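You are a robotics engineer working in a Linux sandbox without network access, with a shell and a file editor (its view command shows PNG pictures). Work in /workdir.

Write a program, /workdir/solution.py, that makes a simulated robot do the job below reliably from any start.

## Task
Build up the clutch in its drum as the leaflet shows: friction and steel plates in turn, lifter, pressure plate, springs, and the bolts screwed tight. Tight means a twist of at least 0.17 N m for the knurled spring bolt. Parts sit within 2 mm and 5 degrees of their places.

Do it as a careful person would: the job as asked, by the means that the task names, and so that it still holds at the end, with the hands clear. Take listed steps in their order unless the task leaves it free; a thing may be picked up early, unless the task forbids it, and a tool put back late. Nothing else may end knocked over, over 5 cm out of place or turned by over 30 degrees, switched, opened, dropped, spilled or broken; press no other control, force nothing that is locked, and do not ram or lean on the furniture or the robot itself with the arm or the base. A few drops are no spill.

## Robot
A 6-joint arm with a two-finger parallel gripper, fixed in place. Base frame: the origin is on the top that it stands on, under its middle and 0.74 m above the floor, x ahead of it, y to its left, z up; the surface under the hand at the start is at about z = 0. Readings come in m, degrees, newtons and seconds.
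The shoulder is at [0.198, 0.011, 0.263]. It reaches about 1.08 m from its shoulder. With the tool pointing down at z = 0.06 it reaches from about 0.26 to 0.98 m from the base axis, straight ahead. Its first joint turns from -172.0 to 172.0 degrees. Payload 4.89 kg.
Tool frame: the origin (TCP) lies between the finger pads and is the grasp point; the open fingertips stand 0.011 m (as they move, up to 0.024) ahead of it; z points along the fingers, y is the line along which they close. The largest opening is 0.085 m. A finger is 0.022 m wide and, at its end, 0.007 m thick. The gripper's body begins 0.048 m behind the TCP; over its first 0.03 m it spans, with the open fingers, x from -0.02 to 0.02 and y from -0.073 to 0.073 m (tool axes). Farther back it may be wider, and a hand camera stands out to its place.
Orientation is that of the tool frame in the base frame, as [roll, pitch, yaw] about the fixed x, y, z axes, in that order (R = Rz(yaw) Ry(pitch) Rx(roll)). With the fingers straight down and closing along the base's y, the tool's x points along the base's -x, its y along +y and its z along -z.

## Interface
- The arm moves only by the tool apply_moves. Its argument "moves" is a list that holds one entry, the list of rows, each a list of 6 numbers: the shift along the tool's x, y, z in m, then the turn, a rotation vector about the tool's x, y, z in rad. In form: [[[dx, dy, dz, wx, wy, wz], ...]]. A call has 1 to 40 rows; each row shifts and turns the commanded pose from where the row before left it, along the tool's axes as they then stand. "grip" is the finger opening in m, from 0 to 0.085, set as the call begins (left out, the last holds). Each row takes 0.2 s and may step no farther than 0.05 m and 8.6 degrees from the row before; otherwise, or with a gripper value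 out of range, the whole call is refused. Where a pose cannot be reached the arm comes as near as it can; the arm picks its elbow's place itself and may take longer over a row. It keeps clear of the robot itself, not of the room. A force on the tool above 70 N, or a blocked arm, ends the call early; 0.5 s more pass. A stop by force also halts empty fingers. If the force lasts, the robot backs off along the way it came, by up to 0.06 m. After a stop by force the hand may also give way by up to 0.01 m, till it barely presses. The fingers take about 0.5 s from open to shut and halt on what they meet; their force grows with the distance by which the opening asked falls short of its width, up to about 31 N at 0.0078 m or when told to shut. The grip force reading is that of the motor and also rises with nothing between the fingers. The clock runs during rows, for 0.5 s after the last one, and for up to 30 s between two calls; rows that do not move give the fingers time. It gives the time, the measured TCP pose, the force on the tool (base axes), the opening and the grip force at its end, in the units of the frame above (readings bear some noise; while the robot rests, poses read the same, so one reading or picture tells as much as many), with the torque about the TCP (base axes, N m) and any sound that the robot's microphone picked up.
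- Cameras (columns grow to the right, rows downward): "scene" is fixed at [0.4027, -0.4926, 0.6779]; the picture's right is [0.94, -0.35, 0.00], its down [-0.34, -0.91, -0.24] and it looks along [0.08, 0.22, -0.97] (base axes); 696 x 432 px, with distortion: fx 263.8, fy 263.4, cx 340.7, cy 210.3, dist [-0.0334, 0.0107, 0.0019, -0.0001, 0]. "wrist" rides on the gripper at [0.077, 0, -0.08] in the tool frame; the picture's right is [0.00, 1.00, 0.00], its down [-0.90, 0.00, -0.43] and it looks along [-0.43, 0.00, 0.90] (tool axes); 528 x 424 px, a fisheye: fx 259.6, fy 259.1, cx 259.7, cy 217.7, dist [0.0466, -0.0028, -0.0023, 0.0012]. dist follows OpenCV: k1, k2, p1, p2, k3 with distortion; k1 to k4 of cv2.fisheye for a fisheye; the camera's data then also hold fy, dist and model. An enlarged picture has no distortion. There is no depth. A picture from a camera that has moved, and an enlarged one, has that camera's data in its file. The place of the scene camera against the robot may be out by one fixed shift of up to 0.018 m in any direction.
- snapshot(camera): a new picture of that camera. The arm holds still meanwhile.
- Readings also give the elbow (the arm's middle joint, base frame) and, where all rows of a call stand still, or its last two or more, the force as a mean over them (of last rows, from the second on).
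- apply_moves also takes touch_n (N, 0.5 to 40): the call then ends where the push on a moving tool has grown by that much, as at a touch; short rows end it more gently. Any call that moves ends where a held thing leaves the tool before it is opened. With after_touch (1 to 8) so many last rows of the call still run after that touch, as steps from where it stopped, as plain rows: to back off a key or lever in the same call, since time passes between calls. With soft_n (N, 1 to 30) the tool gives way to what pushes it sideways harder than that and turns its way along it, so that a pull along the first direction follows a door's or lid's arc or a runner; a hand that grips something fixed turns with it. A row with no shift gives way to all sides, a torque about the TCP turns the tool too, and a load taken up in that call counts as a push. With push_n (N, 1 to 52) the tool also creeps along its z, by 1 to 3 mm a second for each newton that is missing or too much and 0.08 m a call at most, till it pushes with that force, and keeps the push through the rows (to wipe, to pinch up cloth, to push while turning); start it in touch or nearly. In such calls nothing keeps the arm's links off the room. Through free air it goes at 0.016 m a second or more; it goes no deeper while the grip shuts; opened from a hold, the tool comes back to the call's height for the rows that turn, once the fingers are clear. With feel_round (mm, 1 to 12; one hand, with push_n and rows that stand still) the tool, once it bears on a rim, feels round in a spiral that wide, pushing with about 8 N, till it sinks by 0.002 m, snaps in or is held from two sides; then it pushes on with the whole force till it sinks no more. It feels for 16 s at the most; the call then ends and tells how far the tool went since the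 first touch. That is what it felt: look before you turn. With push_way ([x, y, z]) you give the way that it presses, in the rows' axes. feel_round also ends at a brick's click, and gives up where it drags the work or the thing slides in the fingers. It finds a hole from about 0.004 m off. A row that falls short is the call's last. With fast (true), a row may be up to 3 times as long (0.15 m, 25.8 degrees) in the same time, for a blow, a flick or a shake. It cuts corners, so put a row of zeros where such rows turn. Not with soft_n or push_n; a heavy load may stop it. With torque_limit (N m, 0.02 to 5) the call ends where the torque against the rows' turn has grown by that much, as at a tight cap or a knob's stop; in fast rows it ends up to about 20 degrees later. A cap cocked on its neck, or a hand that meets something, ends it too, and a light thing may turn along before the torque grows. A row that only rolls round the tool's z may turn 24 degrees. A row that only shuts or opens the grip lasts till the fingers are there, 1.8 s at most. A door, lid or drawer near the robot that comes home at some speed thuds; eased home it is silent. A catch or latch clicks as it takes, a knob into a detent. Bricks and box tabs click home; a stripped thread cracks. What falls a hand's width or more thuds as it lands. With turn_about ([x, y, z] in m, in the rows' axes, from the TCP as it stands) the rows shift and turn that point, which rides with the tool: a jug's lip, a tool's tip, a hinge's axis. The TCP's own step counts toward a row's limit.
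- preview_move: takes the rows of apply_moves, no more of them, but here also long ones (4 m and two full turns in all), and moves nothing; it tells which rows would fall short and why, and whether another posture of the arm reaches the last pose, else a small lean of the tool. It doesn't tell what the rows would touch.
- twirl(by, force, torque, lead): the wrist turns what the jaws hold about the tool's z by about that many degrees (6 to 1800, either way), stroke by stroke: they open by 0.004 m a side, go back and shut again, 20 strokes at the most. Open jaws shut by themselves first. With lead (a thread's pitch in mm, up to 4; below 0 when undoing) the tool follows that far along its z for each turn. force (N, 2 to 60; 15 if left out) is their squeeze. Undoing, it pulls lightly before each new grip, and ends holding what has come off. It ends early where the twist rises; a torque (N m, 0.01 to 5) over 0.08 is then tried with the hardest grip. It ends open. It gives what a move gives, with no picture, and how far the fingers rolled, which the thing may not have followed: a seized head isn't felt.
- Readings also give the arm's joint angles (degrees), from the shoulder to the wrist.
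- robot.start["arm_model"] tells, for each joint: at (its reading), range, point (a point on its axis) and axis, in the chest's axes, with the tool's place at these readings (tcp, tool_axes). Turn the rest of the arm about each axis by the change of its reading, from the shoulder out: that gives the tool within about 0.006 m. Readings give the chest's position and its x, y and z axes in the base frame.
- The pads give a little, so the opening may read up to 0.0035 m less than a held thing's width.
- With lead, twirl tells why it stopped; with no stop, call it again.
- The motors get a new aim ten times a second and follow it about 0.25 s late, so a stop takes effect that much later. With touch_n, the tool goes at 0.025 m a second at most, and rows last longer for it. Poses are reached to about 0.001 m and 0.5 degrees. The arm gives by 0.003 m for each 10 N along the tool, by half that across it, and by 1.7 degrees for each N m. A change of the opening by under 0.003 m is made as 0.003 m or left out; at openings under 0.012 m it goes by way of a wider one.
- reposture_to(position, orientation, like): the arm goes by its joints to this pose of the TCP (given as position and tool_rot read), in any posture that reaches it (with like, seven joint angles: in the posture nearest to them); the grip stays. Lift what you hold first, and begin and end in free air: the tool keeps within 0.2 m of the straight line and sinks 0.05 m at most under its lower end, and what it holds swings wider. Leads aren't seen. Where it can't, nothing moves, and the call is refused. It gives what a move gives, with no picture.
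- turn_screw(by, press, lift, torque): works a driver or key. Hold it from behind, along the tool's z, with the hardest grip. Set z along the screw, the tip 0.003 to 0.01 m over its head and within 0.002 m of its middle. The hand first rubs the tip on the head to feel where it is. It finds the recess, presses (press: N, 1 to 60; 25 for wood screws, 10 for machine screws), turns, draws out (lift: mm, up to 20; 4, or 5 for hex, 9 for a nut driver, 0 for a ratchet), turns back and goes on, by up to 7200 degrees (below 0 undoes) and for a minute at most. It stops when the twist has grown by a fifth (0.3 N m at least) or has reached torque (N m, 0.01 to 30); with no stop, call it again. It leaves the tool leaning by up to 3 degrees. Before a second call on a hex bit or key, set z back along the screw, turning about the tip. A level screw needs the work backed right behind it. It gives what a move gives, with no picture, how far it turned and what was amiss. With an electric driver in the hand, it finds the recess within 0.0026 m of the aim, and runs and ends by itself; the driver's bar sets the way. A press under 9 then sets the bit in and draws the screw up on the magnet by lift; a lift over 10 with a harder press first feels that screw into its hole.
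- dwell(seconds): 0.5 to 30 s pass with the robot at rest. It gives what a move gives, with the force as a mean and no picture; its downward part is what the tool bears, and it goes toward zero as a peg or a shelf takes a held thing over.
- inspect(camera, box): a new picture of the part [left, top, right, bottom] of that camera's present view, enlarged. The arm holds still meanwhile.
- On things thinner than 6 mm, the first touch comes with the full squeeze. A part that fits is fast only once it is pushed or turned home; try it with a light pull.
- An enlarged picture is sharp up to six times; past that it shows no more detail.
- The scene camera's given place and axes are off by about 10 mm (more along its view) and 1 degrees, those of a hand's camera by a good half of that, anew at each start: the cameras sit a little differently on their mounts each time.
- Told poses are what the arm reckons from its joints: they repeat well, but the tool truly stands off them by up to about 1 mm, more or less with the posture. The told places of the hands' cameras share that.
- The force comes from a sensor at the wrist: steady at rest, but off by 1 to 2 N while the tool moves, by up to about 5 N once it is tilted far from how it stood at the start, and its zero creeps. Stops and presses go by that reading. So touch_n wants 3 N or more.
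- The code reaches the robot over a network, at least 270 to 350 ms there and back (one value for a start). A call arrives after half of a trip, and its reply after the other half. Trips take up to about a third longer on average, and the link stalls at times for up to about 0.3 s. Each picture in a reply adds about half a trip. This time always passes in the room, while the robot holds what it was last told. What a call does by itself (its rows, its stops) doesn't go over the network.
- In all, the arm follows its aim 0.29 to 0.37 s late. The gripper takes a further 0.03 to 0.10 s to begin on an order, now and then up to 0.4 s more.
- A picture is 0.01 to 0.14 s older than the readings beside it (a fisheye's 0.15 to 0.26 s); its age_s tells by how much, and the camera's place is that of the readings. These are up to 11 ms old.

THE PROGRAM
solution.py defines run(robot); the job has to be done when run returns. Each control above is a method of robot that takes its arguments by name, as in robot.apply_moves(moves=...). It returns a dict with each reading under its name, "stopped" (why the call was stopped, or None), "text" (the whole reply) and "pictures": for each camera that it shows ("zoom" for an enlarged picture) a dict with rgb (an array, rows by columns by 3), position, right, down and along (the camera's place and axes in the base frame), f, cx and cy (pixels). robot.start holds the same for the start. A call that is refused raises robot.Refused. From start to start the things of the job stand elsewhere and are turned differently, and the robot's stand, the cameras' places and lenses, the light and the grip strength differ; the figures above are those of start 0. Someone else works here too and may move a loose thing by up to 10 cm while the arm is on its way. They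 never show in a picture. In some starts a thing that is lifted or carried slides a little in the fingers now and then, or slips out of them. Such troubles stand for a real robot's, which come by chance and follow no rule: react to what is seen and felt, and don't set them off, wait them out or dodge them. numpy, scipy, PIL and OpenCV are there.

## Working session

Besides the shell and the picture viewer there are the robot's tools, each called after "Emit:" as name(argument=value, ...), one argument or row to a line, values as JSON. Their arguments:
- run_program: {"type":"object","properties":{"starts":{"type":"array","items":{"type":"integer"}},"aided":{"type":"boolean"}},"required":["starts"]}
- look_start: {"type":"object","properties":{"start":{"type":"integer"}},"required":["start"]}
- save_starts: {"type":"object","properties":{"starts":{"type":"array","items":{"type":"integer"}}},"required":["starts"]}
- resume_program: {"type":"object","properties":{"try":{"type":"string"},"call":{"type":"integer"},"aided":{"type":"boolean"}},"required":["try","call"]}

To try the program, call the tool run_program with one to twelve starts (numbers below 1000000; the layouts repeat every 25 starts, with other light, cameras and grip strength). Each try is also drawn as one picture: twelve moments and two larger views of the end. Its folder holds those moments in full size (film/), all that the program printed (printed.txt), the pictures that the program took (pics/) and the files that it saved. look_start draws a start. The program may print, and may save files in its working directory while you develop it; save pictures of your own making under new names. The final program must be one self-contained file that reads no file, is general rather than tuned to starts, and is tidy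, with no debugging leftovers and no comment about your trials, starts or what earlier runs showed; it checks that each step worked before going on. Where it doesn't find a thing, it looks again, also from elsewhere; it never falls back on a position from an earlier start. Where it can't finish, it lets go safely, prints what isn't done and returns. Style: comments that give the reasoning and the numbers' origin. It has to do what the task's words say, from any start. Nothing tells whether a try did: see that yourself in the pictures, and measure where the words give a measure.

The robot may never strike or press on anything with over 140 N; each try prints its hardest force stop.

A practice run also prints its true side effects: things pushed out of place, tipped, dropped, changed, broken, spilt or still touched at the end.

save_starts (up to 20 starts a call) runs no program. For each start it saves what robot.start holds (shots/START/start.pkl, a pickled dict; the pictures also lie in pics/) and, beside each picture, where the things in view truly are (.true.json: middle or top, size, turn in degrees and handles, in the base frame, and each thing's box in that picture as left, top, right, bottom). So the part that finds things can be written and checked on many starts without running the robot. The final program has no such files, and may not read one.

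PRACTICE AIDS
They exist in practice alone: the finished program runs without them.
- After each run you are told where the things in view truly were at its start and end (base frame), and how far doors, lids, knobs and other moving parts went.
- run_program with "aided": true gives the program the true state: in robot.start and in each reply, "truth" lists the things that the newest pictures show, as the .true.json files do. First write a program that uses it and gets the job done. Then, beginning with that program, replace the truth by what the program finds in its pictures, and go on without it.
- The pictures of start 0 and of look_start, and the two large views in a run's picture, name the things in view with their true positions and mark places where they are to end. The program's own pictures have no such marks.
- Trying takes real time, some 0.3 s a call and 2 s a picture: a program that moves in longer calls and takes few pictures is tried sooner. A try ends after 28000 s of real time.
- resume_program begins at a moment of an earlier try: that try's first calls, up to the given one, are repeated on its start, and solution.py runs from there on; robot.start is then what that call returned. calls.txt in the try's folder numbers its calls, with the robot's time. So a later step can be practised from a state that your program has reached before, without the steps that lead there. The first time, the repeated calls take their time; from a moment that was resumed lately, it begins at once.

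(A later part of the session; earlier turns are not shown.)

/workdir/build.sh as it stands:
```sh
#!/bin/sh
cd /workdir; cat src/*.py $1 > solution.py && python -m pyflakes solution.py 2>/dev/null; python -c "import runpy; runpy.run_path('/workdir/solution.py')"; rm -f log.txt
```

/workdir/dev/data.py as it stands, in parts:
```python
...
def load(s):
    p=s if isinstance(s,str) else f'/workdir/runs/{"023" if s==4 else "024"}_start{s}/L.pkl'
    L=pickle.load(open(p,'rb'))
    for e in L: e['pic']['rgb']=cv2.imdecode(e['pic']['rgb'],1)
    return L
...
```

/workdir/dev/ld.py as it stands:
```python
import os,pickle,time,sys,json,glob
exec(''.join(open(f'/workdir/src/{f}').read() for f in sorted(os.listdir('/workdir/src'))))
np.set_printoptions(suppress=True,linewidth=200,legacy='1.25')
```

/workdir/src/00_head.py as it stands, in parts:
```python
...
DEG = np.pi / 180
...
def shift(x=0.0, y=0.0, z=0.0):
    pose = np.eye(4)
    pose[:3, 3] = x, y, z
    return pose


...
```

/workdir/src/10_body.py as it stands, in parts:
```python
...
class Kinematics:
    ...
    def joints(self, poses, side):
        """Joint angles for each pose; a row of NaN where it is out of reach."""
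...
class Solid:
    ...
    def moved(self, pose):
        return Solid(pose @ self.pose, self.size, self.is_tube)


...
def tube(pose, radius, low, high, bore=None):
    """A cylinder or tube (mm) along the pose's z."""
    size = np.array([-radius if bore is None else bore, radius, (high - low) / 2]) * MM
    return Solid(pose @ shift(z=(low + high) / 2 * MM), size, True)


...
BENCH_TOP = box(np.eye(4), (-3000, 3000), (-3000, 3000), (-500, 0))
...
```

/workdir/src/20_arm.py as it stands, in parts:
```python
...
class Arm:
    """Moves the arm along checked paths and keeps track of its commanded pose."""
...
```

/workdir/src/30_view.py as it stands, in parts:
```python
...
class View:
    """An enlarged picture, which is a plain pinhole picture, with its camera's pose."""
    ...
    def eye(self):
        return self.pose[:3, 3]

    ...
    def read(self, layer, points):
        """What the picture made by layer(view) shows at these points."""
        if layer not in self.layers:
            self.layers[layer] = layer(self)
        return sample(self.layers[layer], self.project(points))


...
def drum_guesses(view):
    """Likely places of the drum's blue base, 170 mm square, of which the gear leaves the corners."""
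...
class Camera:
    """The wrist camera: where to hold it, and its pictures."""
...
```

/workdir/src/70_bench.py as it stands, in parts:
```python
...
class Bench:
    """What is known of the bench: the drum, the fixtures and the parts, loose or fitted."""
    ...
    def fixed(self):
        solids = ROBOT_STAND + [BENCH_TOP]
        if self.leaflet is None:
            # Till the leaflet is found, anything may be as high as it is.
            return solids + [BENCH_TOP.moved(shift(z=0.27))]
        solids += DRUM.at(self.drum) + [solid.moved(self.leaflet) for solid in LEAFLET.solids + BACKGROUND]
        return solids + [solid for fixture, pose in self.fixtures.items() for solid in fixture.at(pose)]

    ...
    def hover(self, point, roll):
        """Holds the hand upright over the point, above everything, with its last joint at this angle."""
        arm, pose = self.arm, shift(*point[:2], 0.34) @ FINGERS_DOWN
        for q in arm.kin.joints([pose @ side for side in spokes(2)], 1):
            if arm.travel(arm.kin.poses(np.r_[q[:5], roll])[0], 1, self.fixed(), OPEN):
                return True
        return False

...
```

Emit:
run_program(
  starts=[1,2,4,5,6,7,10,11,13,14,17,23],
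  aided=true,
)

```text
start 1: the program ran to its end; ended at 2 s after 2 calls; force stops 0; side effects: none; picture: runs/027_start1/film.png
truly, at the start (base frame, m): friction plate middle [0.747, -0.251, 0.016], turned -161.0 degrees; steel plate middle [0.908, -0.196, 0.015], turned -150.0 degrees; friction plate middle [0.802, -0.41, 0.016], turned -139.0 degrees; steel plate middle [0.962, -0.355, 0.015], turned -128.0 degrees; friction plate middle [0.35, -0.429, 0.016], turned -136.0 degrees; clutch lifter middle [0.547, -0.461, 0.014], turned 13.0 degrees; pressure plate middle [0.152, -0.477, 0.016], turned 159.0 degrees; clutch spring middle [0.244, -0.332, 0.008], turned 105.0 degrees; clutch spring middle [0.179, -0.33, 0.008], turned 103.0 degrees; clutch spring middle [0.503, -0.117, 0.008], turned -131.0 degrees; knurled spring bolt middle [0.28, -0.273, 0.02], turned 55.0 degrees; knurled spring bolt middle [0.425, -0.232, 0.012], turned 167.0 degrees; knurled spring bolt middle [0.189, -0.251, 0.02], turned 151.0 degrees; small parts stand middle [0.295, -0.25, 0.015], turned 180.0 degrees; ribbed drip mat middle [0.35, -0.429, 0.007], turned 180.0 degrees; ribbed drip mat middle [0.855, -0.303, 0.007], turned -161.0 degrees
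truly, at the end (base frame, m): friction plate middle [0.747, -0.251, 0.016], turned -161.0 degrees; steel plate middle [0.908, -0.196, 0.015], turned -150.0 degrees; friction plate middle [0.802, -0.41, 0.016], turned -139.0 degrees; steel plate middle [0.962, -0.355, 0.015], turned -128.0 degrees; friction plate middle [0.35, -0.429, 0.016], turned -136.0 degrees; clutch lifter middle [0.547, -0.461, 0.014], turned 13.0 degrees; pressure plate middle [0.152, -0.477, 0.016], turned 159.0 degrees; clutch spring middle [0.244, -0.332, 0.008], turned 105.0 degrees; clutch spring middle [0.179, -0.33, 0.008], turned 103.0 degrees; clutch spring middle [0.503, -0.117, 0.008], turned -131.0 degrees; knurled spring bolt middle [0.28, -0.273, 0.02], turned 55.0 degrees; knurled spring bolt middle [0.425, -0.232, 0.012], turned 167.0 degrees; knurled spring bolt middle [0.189, -0.251, 0.02], turned 151.0 degrees; small parts stand middle [0.295, -0.25, 0.015], turned 180.0 degrees
Traceback (most recent call last):
  File "solution.py", line 1655, in run
    try: _run(Spy(robot))
         ~~~~^^^^^^^^^^^^
  File "solution.py", line 1652, in _run
    arm = Arm(robot); Bench(arm, Camera(arm)).survey()
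                      ~~~~~~~~~~~~~~~~~~~~~~~~~~~~~~^^
  File "solution.py", line 1422, in survey
    self.find_drum()
    ~~~~~~~~~~~~~~^^
  File "solution.py", line 1615, in g
    try: r = f(self, *a, **k)
             ~^^^^^^^^^^^^^^^
  File "solution.py", line 1466, in find_drum
    raise Trouble("the drum was not found")
<run_path>.Trouble: the drum was not found
calls 2 pics 1 t 1.6 cpu 2 missing ['friction plate', 'steel plate', 'pressure plate', 'spring', 'bolt', 'lifter'] fixtures 0

start 2: the program ran to its end; ended at 2 s after 2 calls; force stops 0; side effects: none; picture: runs/027_start2/film.png
truly, at the start (base frame, m): friction plate middle [0.739, -0.148, 0.016], turned -178.0 degrees; steel plate middle [0.909, -0.141, 0.015], turned -167.0 degrees; friction plate middle [0.746, -0.315, 0.016], turned -156.0 degrees; steel plate middle [0.916, -0.309, 0.015], turned -145.0 degrees; friction plate middle [0.337, -0.422, 0.016], turned -133.0 degrees; clutch lifter middle [0.181, -0.174, 0.014], turned 175.0 degrees; pressure plate middle [0.079, -0.455, 0.016], turned 9.0 degrees; clutch spring middle [0.196, -0.404, 0.008], turned 27.0 degrees; clutch spring middle [0.565, -0.443, 0.008], turned -47.0 degrees; clutch spring middle [0.55, -0.17, 0.008], turned 30.0 degrees; knurled spring bolt middle [0.38, -0.273, 0.02], turned 132.0 degrees; knurled spring bolt middle [0.425, -0.135, 0.012], turned 29.0 degrees; knurled spring bolt middle [0.176, -0.279, 0.02], turned 161.0 degrees
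truly, at the end (base frame, m): friction plate middle [0.739, -0.148, 0.016], turned -178.0 degrees; steel plate middle [0.909, -0.141, 0.015], turned -167.0 degrees; friction plate middle [0.746, -0.315, 0.016], turned -156.0 degrees; steel plate middle [0.916, -0.309, 0.015], turned -145.0 degrees; friction plate middle [0.337, -0.422, 0.016], turned -133.0 degrees; clutch lifter middle [0.181, -0.174, 0.014], turned 175.0 degrees; pressure plate middle [0.079, -0.455, 0.016], turned 9.0 degrees; clutch spring middle [0.196, -0.404, 0.008], turned 27.0 degrees; clutch spring middle [0.565, -0.443, 0.008], turned -47.0 degrees; clutch spring middle [0.55, -0.17, 0.008], turned 30.0 degrees; knurled spring bolt middle [0.38, -0.273, 0.02], turned 132.0 degrees; knurled spring bolt middle [0.425, -0.135, 0.012], turned 29.0 degrees; knurled spring bolt middle [0.176, -0.279, 0.02], turned 161.0 degrees
Traceback (most recent call last):
  File "solution.py", line 1655, in run
    try: _run(Spy(robot))
         ~~~~^^^^^^^^^^^^
  File "solution.py", line 1652, in _run
    arm = Arm(robot); Bench(arm, Camera(arm)).survey()
                      ~~~~~~~~~~~~~~~~~~~~~~~~~~~~~~^^
  File "solution.py", line 1422, in survey
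    self.find_drum()
    ~~~~~~~~~~~~~~^^
  File "solution.py", line 1615, in g
    try: r = f(self, *a, **k)
             ~^^^^^^^^^^^^^^^
  File "solution.py", line 1466, in find_drum
    raise Trouble("the drum was not found")
<run_path>.Trouble: the drum was not found
calls 2 pics 1 t 1.4 cpu 2 missing ['friction plate', 'steel plate', 'pressure plate', 'spring', 'bolt', 'lifter'] fixtures 0

start 4: the program ran to its end; ended at 2 s after 2 calls; force stops 0; side effects: none; picture: runs/027_start4/film.png
truly, at the start (base frame, m): friction plate middle [0.348, -0.036, 0.016], turned -46.0 degrees; steel plate middle [0.229, 0.085, 0.015], turned -35.0 degrees; friction plate middle [0.468, 0.081, 0.016], turned -24.0 degrees; steel plate middle [0.35, 0.203, 0.015], turned -13.0 degrees; friction plate middle [0.805, -0.198, 0.016], turned 7.0 degrees; clutch lifter middle [0.771, -0.198, 0.02], turned 25.0 degrees; pressure plate middle [0.957, -0.307, 0.016], turned -51.0 degrees; clutch spring middle [0.661, -0.319, 0.016], turned 91.0 degrees; clutch spring middle [0.586, -0.274, 0.008], turned 63.0 degrees; clutch spring middle [0.683, -0.525, 0.008], turned 75.0 degrees; knurled spring bolt middle [0.397, -0.196, 0.012], turned -137.0 degrees; knurled spring bolt middle [0.874, -0.453, 0.012], turned -26.0 degrees; knurled spring bolt middle [0.514, -0.281, 0.012], turned 101.0 degrees; small parts stand middle [0.711, -0.357, 0.015], turned -45.0 degrees; ribbed drip mat middle [0.805, -0.198, 0.007], turned -37.0 degrees; leaflet middle [0.795, 0.088, 0.133], turned -45.0 degrees
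truly, at the end (base frame, m): friction plate middle [0.348, -0.036, 0.016], turned -46.0 degrees; steel plate middle [0.229, 0.085, 0.015], turned -35.0 degrees; friction plate middle [0.468, 0.081, 0.016], turned -24.0 degrees; steel plate middle [0.35, 0.203, 0.015], turned -13.0 degrees; friction plate middle [0.805, -0.198, 0.016], turned 7.0 degrees; clutch lifter middle [0.771, -0.198, 0.02], turned 25.0 degrees; pressure plate middle [0.957, -0.307, 0.016], turned -51.0 degrees; clutch spring middle [0.661, -0.319, 0.016], turned 91.0 degrees; clutch spring middle [0.586, -0.274, 0.008], turned 63.0 degrees; clutch spring middle [0.683, -0.525, 0.008], turned 75.0 degrees; knurled spring bolt middle [0.397, -0.196, 0.012], turned -137.0 degrees; knurled spring bolt middle [0.874, -0.453, 0.012], turned -26.0 degrees; knurled spring bolt middle [0.514, -0.281, 0.012], turned 101.0 degrees; small parts stand middle [0.711, -0.357, 0.015], turned -45.0 degrees; ribbed drip mat middle [0.805, -0.198, 0.007], turned -37.0 degrees; leaflet middle [0.795, 0.088, 0.133], turned -45.0 degrees
Traceback (most recent call last):
  File "solution.py", line 1655, in run
    try: _run(Spy(robot))
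         ~~~~^^^^^^^^^^^^
  File "solution.py", line 1652, in _run
    arm = Arm(robot); Bench(arm, Camera(arm)).survey()
                      ~~~~~~~~~~~~~~~~~~~~~~~~~~~~~~^^
  File "solution.py", line 1422, in survey
    self.find_drum()
    ~~~~~~~~~~~~~~^^
  File "solution.py", line 1615, in g
    try: r = f(self, *a, **k)
             ~^^^^^^^^^^^^^^^
  File "solution.py", line 1466, in find_drum
    raise Trouble("the drum was not found")
<run_path>.Trouble: the drum was not found
calls 2 pics 1 t 1.5 cpu 2 missing ['friction plate', 'steel plate', 'pressure plate', 'spring', 'bolt', 'lifter'] fixtures 0

start 5: the program ran to its end; ended at 2 s after 2 calls; force stops 0; side effects: none; picture: runs/027_start5/film.png
truly, at the start (base frame, m): friction plate middle [0.137, 0.745, 0.016], turned -102.0 degrees; steel plate middle [0.174, 0.911, 0.015], turned -91.0 degrees; friction plate middle [0.301, 0.709, 0.016], turned -80.0 degrees; steel plate middle [0.338, 0.875, 0.015], turned -69.0 degrees; friction plate middle [0.364, 0.283, 0.016], turned -49.0 degrees; clutch lifter middle [0.417, 0.397, 0.01], turned -153.0 degrees; pressure plate middle [0.403, 0.032, 0.016], turned 156.0 degrees; clutch spring middle [0.405, 0.506, 0.008], turned 138.0 degrees; clutch spring middle [0.065, 0.315, 0.008], turned -133.0 degrees; clutch spring middle [0.094, 0.491, 0.008], turned 30.0 degrees; knurled spring bolt middle [0.396, 0.42, 0.012], turned 129.0 degrees; knurled spring bolt middle [0.098, 0.143, 0.012], turned 132.0 degrees; knurled spring bolt middle [0.231, 0.305, 0.021], turned -31.0 degrees; leaflet middle [0.574, 0.5, 0.133], turned -90.0 degrees; ribbed drip mat middle [0.364, 0.283, 0.007], turned -93.0 degrees; small parts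 stand middle [0.2, 0.245, 0.015], turned -90.0 degrees
truly, at the end (base frame, m): friction plate middle [0.137, 0.745, 0.016], turned -102.0 degrees; steel plate middle [0.174, 0.911, 0.015], turned -91.0 degrees; friction plate middle [0.301, 0.709, 0.016], turned -80.0 degrees; steel plate middle [0.338, 0.875, 0.015], turned -69.0 degrees; friction plate middle [0.364, 0.283, 0.016], turned -49.0 degrees; clutch lifter middle [0.417, 0.397, 0.01], turned -153.0 degrees; pressure plate middle [0.403, 0.032, 0.016], turned 156.0 degrees; clutch spring middle [0.405, 0.506, 0.008], turned 138.0 degrees; clutch spring middle [0.065, 0.315, 0.008], turned -133.0 degrees; clutch spring middle [0.094, 0.491, 0.008], turned 30.0 degrees; knurled spring bolt middle [0.396, 0.42, 0.012], turned 129.0 degrees; knurled spring bolt middle [0.098, 0.143, 0.012], turned 132.0 degrees; knurled spring bolt middle [0.231, 0.305, 0.021], turned -31.0 degrees; leaflet middle [0.574, 0.5, 0.133], turned -90.0 degrees; ribbed drip mat middle [0.364, 0.283, 0.007], turned -93.0 degrees; small parts stand middle [0.2, 0.245, 0.015], turned -90.0 degrees
Traceback (most recent call last):
  File "solution.py", line 1655, in run
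    try: _run(Spy(robot))
         ~~~~^^^^^^^^^^^^
  File "solution.py", line 1652, in _run
    arm = Arm(robot); Bench(arm, Camera(arm)).survey()
                      ~~~~~~~~~~~~~~~~~~~~~~~~~~~~~~^^
  File "solution.py", line 1422, in survey
    self.find_drum()
    ~~~~~~~~~~~~~~^^
  File "solution.py", line 1615, in g
    try: r = f(self, *a, **k)
             ~^^^^^^^^^^^^^^^
  File "solution.py", line 1466, in find_drum
    raise Trouble("the drum was not found")
<run_path>.Trouble: the drum was not found
calls 2 pics 1 t 1.8 cpu 2 missing ['friction plate', 'steel plate', 'pressure plate', 'spring', 'bolt', 'lifter'] fixtures 0

start 6: the program ran to its end; ended at 2 s after 2 calls; force stops 0; side effects: none; picture: runs/027_start6/film.png
truly, at the start (base frame, m): friction plate middle [0.34, 0.008, 0.016], turned -43.0 degrees; steel plate middle [0.216, 0.125, 0.015], turned -32.0 degrees; friction plate middle [0.455, 0.13, 0.016], turned -21.0 degrees; steel plate middle [0.331, 0.247, 0.015], turned -10.0 degrees; friction plate middle [0.755, -0.15, 0.016], turned -2.0 degrees; clutch lifter middle [0.549, -0.281, 0.014], turned 9.0 degrees; pressure plate middle [0.865, -0.327, 0.016], turned -48.0 degrees; clutch spring middle [0.477, -0.282, 0.008], turned 35.0 degrees; clutch spring middle [0.526, -0.376, 0.008], turned 49.0 degrees; clutch spring middle [0.554, -0.22, 0.013], turned -128.0 degrees; knurled spring bolt middle [0.441, -0.151, 0.009], turned -162.0 degrees; knurled spring bolt middle [0.605, -0.205, 0.012], turned 139.0 degrees; knurled spring bolt middle [0.672, -0.327, 0.02], turned -131.0 degrees; small parts stand middle [0.675, -0.321, 0.015], turned -45.0 degrees; ribbed drip mat middle [0.755, -0.15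, 0.007], turned -46.0 degrees
truly, at the end (base frame, m): friction plate middle [0.34, 0.008, 0.016], turned -43.0 degrees; steel plate middle [0.216, 0.125, 0.015], turned -32.0 degrees; friction plate middle [0.455, 0.13, 0.016], turned -21.0 degrees; steel plate middle [0.331, 0.247, 0.015], turned -10.0 degrees; friction plate middle [0.755, -0.15, 0.016], turned -2.0 degrees; clutch lifter middle [0.549, -0.281, 0.014], turned 9.0 degrees; pressure plate middle [0.865, -0.327, 0.016], turned -48.0 degrees; clutch spring middle [0.477, -0.282, 0.008], turned 35.0 degrees; clutch spring middle [0.526, -0.376, 0.008], turned 49.0 degrees; clutch spring middle [0.554, -0.22, 0.013], turned -128.0 degrees; knurled spring bolt middle [0.441, -0.151, 0.009], turned -162.0 degrees; knurled spring bolt middle [0.605, -0.205, 0.012], turned 139.0 degrees; knurled spring bolt middle [0.672, -0.327, 0.02], turned -131.0 degrees; small parts stand middle [0.675, -0.321, 0.015], turned -45.0 degrees
Traceback (most recent call last):
  File "solution.py", line 1655, in run
    try: _run(Spy(robot))
         ~~~~^^^^^^^^^^^^
  File "solution.py", line 1652, in _run
    arm = Arm(robot); Bench(arm, Camera(arm)).survey()
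                      ~~~~~~~~~~~~~~~~~~~~~~~~~~~~~~^^
  File "solution.py", line 1422, in survey
    self.find_drum()
    ~~~~~~~~~~~~~~^^
  File "solution.py", line 1615, in g
    try: r = f(self, *a, **k)
             ~^^^^^^^^^^^^^^^
  File "solution.py", line 1466, in find_drum
    raise Trouble("the drum was not found")
<run_path>.Trouble: the drum was not found
calls 2 pics 1 t 1.6 cpu 2 missing ['friction plate', 'steel plate', 'pressure plate', 'spring', 'bolt', 'lifter'] fixtures 0

start 7: the program ran to its end; ended at 2 s after 2 calls; force stops 0; side effects: none; picture: runs/027_start7/film.png
truly, at the start (base frame, m): friction plate middle [0.359, -0.144, 0.016], turned -44.0 degrees; steel plate middle [0.237, -0.025, 0.015], turned -33.0 degrees; friction plate middle [0.476, -0.023, 0.016], turned -22.0 degrees; steel plate middle [0.355, 0.095, 0.015], turned -11.0 degrees; friction plate middle [0.818, -0.224, 0.016], turned -1.0 degrees; clutch lifter middle [0.689, -0.224, 0.014], turned 44.0 degrees; pressure plate middle [1.018, -0.312, 0.016], turned 94.0 degrees; clutch spring middle [0.785, -0.431, 0.016], turned 108.0 degrees; clutch spring middle [0.543, -0.481, 0.008], turned -42.0 degrees; clutch spring middle [0.485, -0.346, 0.008], turned -173.0 degrees; knurled spring bolt middle [0.637, -0.09, 0.022], turned -100.0 degrees; knurled spring bolt middle [0.489, -0.241, 0.012], turned -15.0 degrees; knurled spring bolt middle [0.692, -0.465, 0.012], turned -11.0 degrees; ribbed drip mat middle [0.357, -0.024, 0.007], turned -44.0 degrees
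truly, at the end (base frame, m): friction plate middle [0.359, -0.144, 0.016], turned -44.0 degrees; steel plate middle [0.237, -0.025, 0.015], turned -33.0 degrees; friction plate middle [0.476, -0.023, 0.016], turned -22.0 degrees; steel plate middle [0.355, 0.095, 0.015], turned -11.0 degrees; friction plate middle [0.818, -0.224, 0.016], turned -1.0 degrees; clutch lifter middle [0.689, -0.224, 0.014], turned 44.0 degrees; pressure plate middle [1.018, -0.312, 0.016], turned 94.0 degrees; clutch spring middle [0.785, -0.431, 0.016], turned 108.0 degrees; clutch spring middle [0.543, -0.481, 0.008], turned -42.0 degrees; clutch spring middle [0.485, -0.346, 0.008], turned -173.0 degrees; knurled spring bolt middle [0.637, -0.09, 0.022], turned -100.0 degrees; knurled spring bolt middle [0.489, -0.241, 0.012], turned -15.0 degrees; knurled spring bolt middle [0.692, -0.465, 0.012], turned -11.0 degrees; ribbed drip mat middle [0.357, -0.024, 0.007], turned -44.0 degrees
Traceback (most recent call last):
  File "solution.py", line 1655, in run
    try: _run(Spy(robot))
         ~~~~^^^^^^^^^^^^
  File "solution.py", line 1652, in _run
    arm = Arm(robot); Bench(arm, Camera(arm)).survey()
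                      ~~~~~~~~~~~~~~~~~~~~~~~~~~~~~~^^
  File "solution.py", line 1422, in survey
    self.find_drum()
    ~~~~~~~~~~~~~~^^
  File "solution.py", line 1615, in g
    try: r = f(self, *a, **k)
             ~^^^^^^^^^^^^^^^
  File "solution.py", line 1466, in find_drum
    raise Trouble("the drum was not found")
<run_path>.Trouble: the drum was not found
calls 2 pics 1 t 1.4 cpu 2 missing ['friction plate', 'steel plate', 'pressure plate', 'spring', 'bolt', 'lifter'] fixtures 0

start 10: the program ran to its end; ended at 2 s after 2 calls; force stops 0; side effects: none; picture: runs/027_start10/film.png
truly, at the start (base frame, m): friction plate middle [0.254, -0.229, 0.016], turned -85.0 degrees; steel plate middle [0.238, -0.06, 0.015], turned -74.0 degrees; friction plate middle [0.421, -0.213, 0.016], turned -63.0 degrees; steel plate middle [0.405, -0.044, 0.015], turned -52.0 degrees; friction plate middle [0.429, -0.65, 0.016], turned -46.0 degrees; clutch lifter middle [0.487, -0.653, 0.031], turned -174.0 degrees; pressure plate middle [0.537, -0.87, 0.016], turned -38.0 degrees; clutch spring middle [0.178, -0.737, 0.008], turned 38.0 degrees; clutch spring middle [0.169, -0.506, 0.008], turned -41.0 degrees; clutch spring middle [0.322, -0.715, 0.008], turned 168.0 degrees; knurled spring bolt middle [0.122, -0.661, 0.012], turned -30.0 degrees; knurled spring bolt middle [0.192, -0.855, 0.012], turned -85.0 degrees; knurled spring bolt middle [0.266, -0.761, 0.02], turned 145.0 degrees; leaflet middle [0.624, -0.45, 0.133], turned -90.0 degrees; ribbed drip mat middle [0.329, -0.136, 0.007], turned -85.0 degrees
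truly, at the end (base frame, m): friction plate middle [0.254, -0.229, 0.016], turned -85.0 degrees; steel plate middle [0.238, -0.06, 0.015], turned -74.0 degrees; friction plate middle [0.421, -0.213, 0.016], turned -63.0 degrees; steel plate middle [0.405, -0.044, 0.015], turned -52.0 degrees; friction plate middle [0.429, -0.65, 0.016], turned -46.0 degrees; clutch lifter middle [0.487, -0.653, 0.031], turned -174.0 degrees; pressure plate middle [0.537, -0.87, 0.016], turned -38.0 degrees; clutch spring middle [0.178, -0.737, 0.008], turned 38.0 degrees; clutch spring middle [0.169, -0.506, 0.008], turned -41.0 degrees; clutch spring middle [0.322, -0.715, 0.008], turned 168.0 degrees; knurled spring bolt middle [0.122, -0.661, 0.012], turned -30.0 degrees; knurled spring bolt middle [0.192, -0.855, 0.012], turned -85.0 degrees; knurled spring bolt middle [0.266, -0.761, 0.02], turned 145.0 degrees; leaflet middle [0.624, -0.45, 0.133], turned -90.0 degrees; ribbed drip mat middle [0.329, -0.136, 0.007], turned -85.0 degrees
Traceback (most recent call last):
  File "solution.py", line 1655, in run
    try: _run(Spy(robot))
         ~~~~^^^^^^^^^^^^
  File "solution.py", line 1652, in _run
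    arm = Arm(robot); Bench(arm, Camera(arm)).survey()
                      ~~~~~~~~~~~~~~~~~~~~~~~~~~~~~~^^
  File "solution.py", line 1422, in survey
    self.find_drum()
    ~~~~~~~~~~~~~~^^
  File "solution.py", line 1615, in g
    try: r = f(self, *a, **k)
             ~^^^^^^^^^^^^^^^
  File "solution.py", line 1466, in find_drum
    raise Trouble("the drum was not found")
<run_path>.Trouble: the drum was not found
calls 2 pics 1 t 1.4 cpu 2 missing ['friction plate', 'steel plate', 'pressure plate', 'spring', 'bolt', 'lifter'] fixtures 0

start 11: the program ran to its end; ended at 2 s after 2 calls; force stops 0; side effects: none; picture: runs/027_start11/film.png
truly, at the start (base frame, m): friction plate middle [0.395, -0.031, 0.016], turned -46.0 degrees; steel plate middle [0.277, 0.091, 0.015], turned -35.0 degrees; friction plate middle [0.515, 0.086, 0.016], turned -24.0 degrees; steel plate middle [0.397, 0.208, 0.015], turned -13.0 degrees; friction plate middle [0.803, -0.201, 0.016], turned -3.0 degrees; clutch lifter middle [0.354, -0.125, 0.014], turned 90.0 degrees; pressure plate middle [0.901, -0.479, 0.016], turned 98.0 degrees; clutch spring middle [0.776, -0.397, 0.016], turned -110.0 degrees; clutch spring middle [0.947, -0.128, 0.008], turned 111.0 degrees; clutch spring middle [0.432, -0.369, 0.008], turned 79.0 degrees; knurled spring bolt middle [0.533, -0.268, 0.012], turned 53.0 degrees; knurled spring bolt middle [0.446, -0.257, 0.012], turned -30.0 degrees; knurled spring bolt middle [0.465, -0.319, 0.012], turned -106.0 degrees; leaflet middle [0.795, 0.087, 0.133], turned -45.0 degrees; ribbed drip mat middle [0.803, -0.201, 0.007], turned -47.0 degrees; ribbed drip mat middle [0.396, 0.088, 0.007], turned -46.0 degrees
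truly, at the end (base frame, m): friction plate middle [0.395, -0.031, 0.016], turned -46.0 degrees; steel plate middle [0.277, 0.091, 0.015], turned -35.0 degrees; friction plate middle [0.515, 0.086, 0.016], turned -24.0 degrees; steel plate middle [0.397, 0.208, 0.015], turned -13.0 degrees; friction plate middle [0.803, -0.201, 0.016], turned -3.0 degrees; clutch lifter middle [0.354, -0.125, 0.014], turned 90.0 degrees; pressure plate middle [0.901, -0.479, 0.016], turned 98.0 degrees; clutch spring middle [0.776, -0.397, 0.016], turned -110.0 degrees; clutch spring middle [0.947, -0.128, 0.008], turned 111.0 degrees; clutch spring middle [0.432, -0.369, 0.008], turned 79.0 degrees; knurled spring bolt middle [0.533, -0.268, 0.012], turned 53.0 degrees; knurled spring bolt middle [0.446, -0.257, 0.012], turned -30.0 degrees; knurled spring bolt middle [0.465, -0.319, 0.012], turned -106.0 degrees; leaflet middle [0.795, 0.087, 0.133], turned -45.0 degrees; ribbed drip mat middle [0.803, -0.201, 0.007], turned -47.0 degrees; ribbed drip mat middle [0.396, 0.088, 0.007], turned -46.0 degrees
Traceback (most recent call last):
  File "solution.py", line 1655, in run
    try: _run(Spy(robot))
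         ~~~~^^^^^^^^^^^^
  File "solution.py", line 1652, in _run
    arm = Arm(robot); Bench(arm, Camera(arm)).survey()
                      ~~~~~~~~~~~~~~~~~~~~~~~~~~~~~~^^
  File "solution.py", line 1422, in survey
    self.find_drum()
    ~~~~~~~~~~~~~~^^
  File "solution.py", line 1615, in g
    try: r = f(self, *a, **k)
             ~^^^^^^^^^^^^^^^
  File "solution.py", line 1466, in find_drum
    raise Trouble("the drum was not found")
<run_path>.Trouble: the drum was not found
calls 2 pics 1 t 1.9 cpu 2 missing ['friction plate', 'steel plate', 'pressure plate', 'spring', 'bolt', 'lifter'] fixtures 0

start 13: the program ran to its end; ended at 2 s after 2 calls; force stops 0; side effects: none; picture: runs/027_start13/film.png
truly, at the start (base frame, m): friction plate middle [0.213, 0.293, 0.016], turned -86.0 degrees; steel plate middle [0.202, 0.463, 0.015], turned -75.0 degrees; friction plate middle [0.381, 0.305, 0.016], turned -64.0 degrees; steel plate middle [0.369, 0.474, 0.015], turned -53.0 degrees; friction plate middle [0.418, -0.178, 0.016], turned -47.0 degrees; clutch lifter middle [0.368, -0.116, 0.02], turned -107.0 degrees; pressure plate middle [0.492, -0.388, 0.016], turned -85.0 degrees; clutch spring middle [0.17, 0.044, 0.008], turned 107.0 degrees; clutch spring middle [0.182, 0.111, 0.008], turned 2.0 degrees; clutch spring middle [0.289, -0.39, 0.008], turned -14.0 degrees; knurled spring bolt middle [0.342, -0.046, 0.012], turned -98.0 degrees; knurled spring bolt middle [0.226, -0.026, 0.022], turned -135.0 degrees; knurled spring bolt middle [0.154, -0.321, 0.012], turned 112.0 degrees; leaflet middle [0.624, 0.05, 0.133], turned -90.0 degrees; ribbed drip mat middle [0.291, 0.384, 0.007], turned -86.0 degrees
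truly, at the end (base frame, m): friction plate middle [0.213, 0.293, 0.016], turned -86.0 degrees; steel plate middle [0.202, 0.463, 0.015], turned -75.0 degrees; friction plate middle [0.381, 0.305, 0.016], turned -64.0 degrees; steel plate middle [0.369, 0.474, 0.015], turned -53.0 degrees; friction plate middle [0.418, -0.178, 0.016], turned -47.0 degrees; clutch lifter middle [0.368, -0.116, 0.02], turned -107.0 degrees; pressure plate middle [0.492, -0.388, 0.016], turned -85.0 degrees; clutch spring middle [0.17, 0.044, 0.008], turned 107.0 degrees; clutch spring middle [0.182, 0.111, 0.008], turned 2.0 degrees; clutch spring middle [0.289, -0.39, 0.008], turned -14.0 degrees; knurled spring bolt middle [0.342, -0.046, 0.012], turned -98.0 degrees; knurled spring bolt middle [0.226, -0.026, 0.022], turned -135.0 degrees; knurled spring bolt middle [0.154, -0.321, 0.012], turned 112.0 degrees; leaflet middle [0.624, 0.05, 0.133], turned -90.0 degrees; ribbed drip mat middle [0.291, 0.384, 0.007], turned -86.0 degrees
Traceback (most recent call last):
  File "solution.py", line 1655, in run
    try: _run(Spy(robot))
         ~~~~^^^^^^^^^^^^
  File "solution.py", line 1652, in _run
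    arm = Arm(robot); Bench(arm, Camera(arm)).survey()
                      ~~~~~~~~~~~~~~~~~~~~~~~~~~~~~~^^
  File "solution.py", line 1422, in survey
    self.find_drum()
    ~~~~~~~~~~~~~~^^
  File "solution.py", line 1615, in g
    try: r = f(self, *a, **k)
             ~^^^^^^^^^^^^^^^
  File "solution.py", line 1466, in find_drum
    raise Trouble("the drum was not found")
<run_path>.Trouble: the drum was not found
calls 2 pics 1 t 1.8 cpu 2 missing ['friction plate', 'steel plate', 'pressure plate', 'spring', 'bolt', 'lifter'] fixtures 0

start 14: the program ran to its end; ended at 2 s after 2 calls; force stops 0; side effects: none; picture: runs/027_start14/film.png
truly, at the start (base frame, m): friction plate middle [0.364, 0.004, 0.016], turned -48.0 degrees; steel plate middle [0.249, 0.13, 0.015], turned -37.0 degrees; friction plate middle [0.488, 0.118, 0.016], turned -26.0 degrees; steel plate middle [0.373, 0.243, 0.015], turned -15.0 degrees; friction plate middle [0.788, -0.206, 0.016], turned -3.0 degrees; clutch lifter middle [0.619, -0.429, 0.014], turned 25.0 degrees; pressure plate middle [1.039, -0.257, 0.016], turned -178.0 degrees; clutch spring middle [0.655, -0.158, 0.018], turned 145.0 degrees; clutch spring middle [0.563, -0.232, 0.018], turned 93.0 degrees; clutch spring middle [0.805, -0.405, 0.016], turned -9.0 degrees; knurled spring bolt middle [0.846, -0.45, 0.012], turned 69.0 degrees; knurled spring bolt middle [0.556, -0.469, 0.012], turned -147.0 degrees; knurled spring bolt middle [0.646, -0.574, 0.012], turned 70.0 degrees
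truly, at the end (base frame, m): friction plate middle [0.364, 0.004, 0.016], turned -48.0 degrees; steel plate middle [0.249, 0.13, 0.015], turned -37.0 degrees; friction plate middle [0.488, 0.118, 0.016], turned -26.0 degrees; steel plate middle [0.373, 0.243, 0.015], turned -15.0 degrees; friction plate middle [0.788, -0.206, 0.016], turned -3.0 degrees; clutch lifter middle [0.619, -0.429, 0.014], turned 25.0 degrees; pressure plate middle [1.039, -0.257, 0.016], turned -178.0 degrees; clutch spring middle [0.655, -0.158, 0.018], turned 145.0 degrees; clutch spring middle [0.563, -0.232, 0.018], turned 93.0 degrees; clutch spring middle [0.805, -0.405, 0.016], turned -9.0 degrees; knurled spring bolt middle [0.846, -0.45, 0.012], turned 69.0 degrees; knurled spring bolt middle [0.556, -0.469, 0.012], turned -147.0 degrees; knurled spring bolt middle [0.646, -0.574, 0.012], turned 70.0 degrees
Traceback (most recent call last):
  File "solution.py", line 1655, in run
    try: _run(Spy(robot))
         ~~~~^^^^^^^^^^^^
  File "solution.py", line 1652, in _run
    arm = Arm(robot); Bench(arm, Camera(arm)).survey()
                      ~~~~~~~~~~~~~~~~~~~~~~~~~~~~~~^^
  File "solution.py", line 1422, in survey
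    self.find_drum()
    ~~~~~~~~~~~~~~^^
  File "solution.py", line 1615, in g
    try: r = f(self, *a, **k)
             ~^^^^^^^^^^^^^^^
  File "solution.py", line 1466, in find_drum
    raise Trouble("the drum was not found")
<run_path>.Trouble: the drum was not found
calls 2 pics 1 t 1.4 cpu 2 missing ['friction plate', 'steel plate', 'pressure plate', 'spring', 'bolt', 'lifter'] fixtures 0

start 17: the program ran to its end; ended at 2 s after 2 calls; force stops 0; side effects: none; picture: runs/027_start17/film.png
truly, at the start (base frame, m): friction plate middle [0.683, 0.388, 0.016], turned -125.0 degrees; steel plate middle [0.78, 0.527, 0.015], turned -114.0 degrees; friction plate middle [0.82, 0.291, 0.016], turned -103.0 degrees; steel plate middle [0.918, 0.431, 0.015], turned -92.0 degrees; friction plate middle [0.551, -0.056, 0.016], turned -91.0 degrees; clutch lifter middle [0.366, 0.153, 0.014], turned -8.0 degrees; pressure plate middle [0.407, -0.227, 0.016], turned -43.0 degrees; clutch spring middle [0.413, -0.107, 0.008], turned 40.0 degrees; clutch spring middle [0.528, 0.046, 0.008], turned 132.0 degrees; clutch spring middle [0.525, 0.144, 0.018], turned 45.0 degrees; knurled spring bolt middle [0.266, 0.148, 0.012], turned -158.0 degrees; knurled spring bolt middle [0.318, 0.109, 0.012], turned -62.0 degrees; knurled spring bolt middle [0.41, 0.026, 0.02], turned -147.0 degrees; ribbed drip mat middle [0.551, -0.056, 0.007], turned -135.0 degrees; leaflet middle [0.83, -0.052, 0.133], turned -135.0 degrees; small parts stand middle [0.385, 0.032, 0.015], turned -135.0 degrees
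truly, at the end (base frame, m): friction plate middle [0.683, 0.388, 0.016], turned -125.0 degrees; steel plate middle [0.78, 0.527, 0.015], turned -114.0 degrees; friction plate middle [0.82, 0.291, 0.016], turned -103.0 degrees; steel plate middle [0.918, 0.431, 0.015], turned -92.0 degrees; friction plate middle [0.551, -0.056, 0.016], turned -91.0 degrees; clutch lifter middle [0.366, 0.153, 0.014], turned -8.0 degrees; pressure plate middle [0.407, -0.227, 0.016], turned -43.0 degrees; clutch spring middle [0.413, -0.107, 0.008], turned 40.0 degrees; clutch spring middle [0.528, 0.046, 0.008], turned 132.0 degrees; clutch spring middle [0.525, 0.144, 0.018], turned 45.0 degrees; knurled spring bolt middle [0.266, 0.148, 0.012], turned -158.0 degrees; knurled spring bolt middle [0.318, 0.109, 0.012], turned -62.0 degrees; knurled spring bolt middle [0.41, 0.026, 0.02], turned -147.0 degrees; ribbed drip mat middle [0.551, -0.056, 0.007], turned -135.0 degrees; leaflet middle [0.83, -0.052, 0.133], turned -135.0 degrees; small parts stand middle [0.385, 0.032, 0.015], turned -135.0 degrees
Traceback (most recent call last):
  File "solution.py", line 1655, in run
    try: _run(Spy(robot))
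         ~~~~^^^^^^^^^^^^
  File "solution.py", line 1652, in _run
    arm = Arm(robot); Bench(arm, Camera(arm)).survey()
                      ~~~~~~~~~~~~~~~~~~~~~~~~~~~~~~^^
  File "solution.py", line 1422, in survey
    self.find_drum()
    ~~~~~~~~~~~~~~^^
  File "solution.py", line 1615, in g
    try: r = f(self, *a, **k)
             ~^^^^^^^^^^^^^^^
  File "solution.py", line 1466, in find_drum
    raise Trouble("the drum was not found")
<run_path>.Trouble: the drum was not found
calls 2 pics 1 t 1.4 cpu 2 missing ['friction plate', 'steel plate', 'pressure plate', 'spring', 'bolt', 'lifter'] fixtures 0

start 23: the program ran to its end; ended at 2 s after 2 calls; force stops 0; side effects: none; picture: runs/027_start23/film.png
truly, at the start (base frame, m): friction plate middle [0.788, -0.209, 0.016], turned 168.0 degrees; steel plate middle [0.955, -0.243, 0.015], turned 179.0 degrees; friction plate middle [0.754, -0.373, 0.016], turned -170.0 degrees; steel plate middle [0.921, -0.408, 0.015], turned -159.0 degrees; friction plate middle [0.35, -0.429, 0.016], turned -136.0 degrees; clutch lifter middle [0.35, -0.514, 0.01], turned 21.0 degrees; pressure plate middle [0.109, -0.424, 0.016], turned 159.0 degrees; clutch spring middle [0.52, -0.151, 0.008], turned -123.0 degrees; clutch spring middle [0.383, -0.289, 0.016], turned -16.0 degrees; clutch spring middle [0.365, -0.164, 0.008], turned -79.0 degrees; knurled spring bolt middle [0.178, -0.154, 0.012], turned 165.0 degrees; knurled spring bolt middle [0.295, -0.035, 0.012], turned 32.0 degrees; knurled spring bolt middle [0.495, -0.233, 0.022], turned 106.0 degrees; small parts stand middle [0.307, -0.266, 0.015], turned -180.0 degrees; ribbed drip mat middle [0.35, -0.429, 0.007], turned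 -180.0 degrees
truly, at the end (base frame, m): friction plate middle [0.788, -0.209, 0.016], turned 168.0 degrees; steel plate middle [0.955, -0.243, 0.015], turned 179.0 degrees; friction plate middle [0.754, -0.373, 0.016], turned -170.0 degrees; steel plate middle [0.921, -0.408, 0.015], turned -159.0 degrees; friction plate middle [0.35, -0.429, 0.016], turned -136.0 degrees; clutch lifter middle [0.35, -0.514, 0.01], turned 21.0 degrees; pressure plate middle [0.109, -0.424, 0.016], turned 159.0 degrees; clutch spring middle [0.52, -0.151, 0.008], turned -123.0 degrees; clutch spring middle [0.383, -0.289, 0.016], turned -16.0 degrees; clutch spring middle [0.365, -0.164, 0.008], turned -79.0 degrees; knurled spring bolt middle [0.178, -0.154, 0.012], turned 165.0 degrees; knurled spring bolt middle [0.295, -0.035, 0.012], turned 32.0 degrees; knurled spring bolt middle [0.495, -0.233, 0.022], turned 106.0 degrees; small parts stand middle [0.307, -0.266, 0.015], turned -180.0 degrees; ribbed drip mat middle [0.35, -0.429, 0.007], turned -180.0 degrees
Traceback (most recent call last):
  File "solution.py", line 1655, in run
    try: _run(Spy(robot))
         ~~~~^^^^^^^^^^^^
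  File "solution.py", line 1652, in _run
    arm = Arm(robot); Bench(arm, Camera(arm)).survey()
                      ~~~~~~~~~~~~~~~~~~~~~~~~~~~~~~^^
  File "solution.py", line 1422, in survey
    self.find_drum()
    ~~~~~~~~~~~~~~^^
  File "solution.py", line 1615, in g
    try: r = f(self, *a, **k)
             ~^^^^^^^^^^^^^^^
  File "solution.py", line 1466, in find_drum
    raise Trouble("the drum was not found")
<run_path>.Trouble: the drum was not found
calls 2 pics 1 t 1.4 cpu 2 missing ['friction plate', 'steel plate', 'pressure plate', 'spring', 'bolt', 'lifter'] fixtures 0
```

```bash
cd /workdir && rm -rf runs/027_* && cat > /tmp/h.py <<'E'
exec(open('/workdir/dev/ld.py').read())
class R: pass
out=[]
for s in range(25):
    R.start=pickle.load(open(f'/workdir/shots/{s}/start.pkl','rb')); arm=Arm(R); b=Bench(arm,Camera(arm))
    def take(route,goal,grip=None): arm.aim=arm.pose=goal; arm.q=arm.kin.joints(goal,1)[0]
    arm._take=take; take(None,shift(z=max(.34-arm.pose[2,3],0))@arm.pose)
    D=next(drum_guesses(View(R.start['pictures']['scene'])))[1]
    out.append(sum(b.hover(D[:3,3],r*DEG) for r in (135,45,-45,-135)))
print(out)
E
export OMP_NUM_THREADS=1; python /tmp/h.py; python - <<'E'
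p='/workdir/src/70_bench.py'; s=open(p).read()
s=s.replace("""anything may be as high as it is.
            return solids + [BENCH_TOP.moved(shift(z=0.27))]""","""anything round the robot may be as high as it is.
            return solids + [tube(np.eye(4), 3000, 0, 270, bore=300)]""")
open(p,'w').write(s)
E
python /tmp/h.py; ./build.sh dev/log.py
```

```text
[0, 0, 0, 0, 0, 0, 0, 0, 0, 0, 0, 0, 0, 0, 0, 0, 0, 0, 0, 0, 0, 0, 0, 0, 0]
[4, 4, 4, 4, 4, 4, 4, 4, 4, 4, 4, 4, 4, 4, 4, 4, 4, 4, 4, 4, 4, 4, 4, 4, 4]
```

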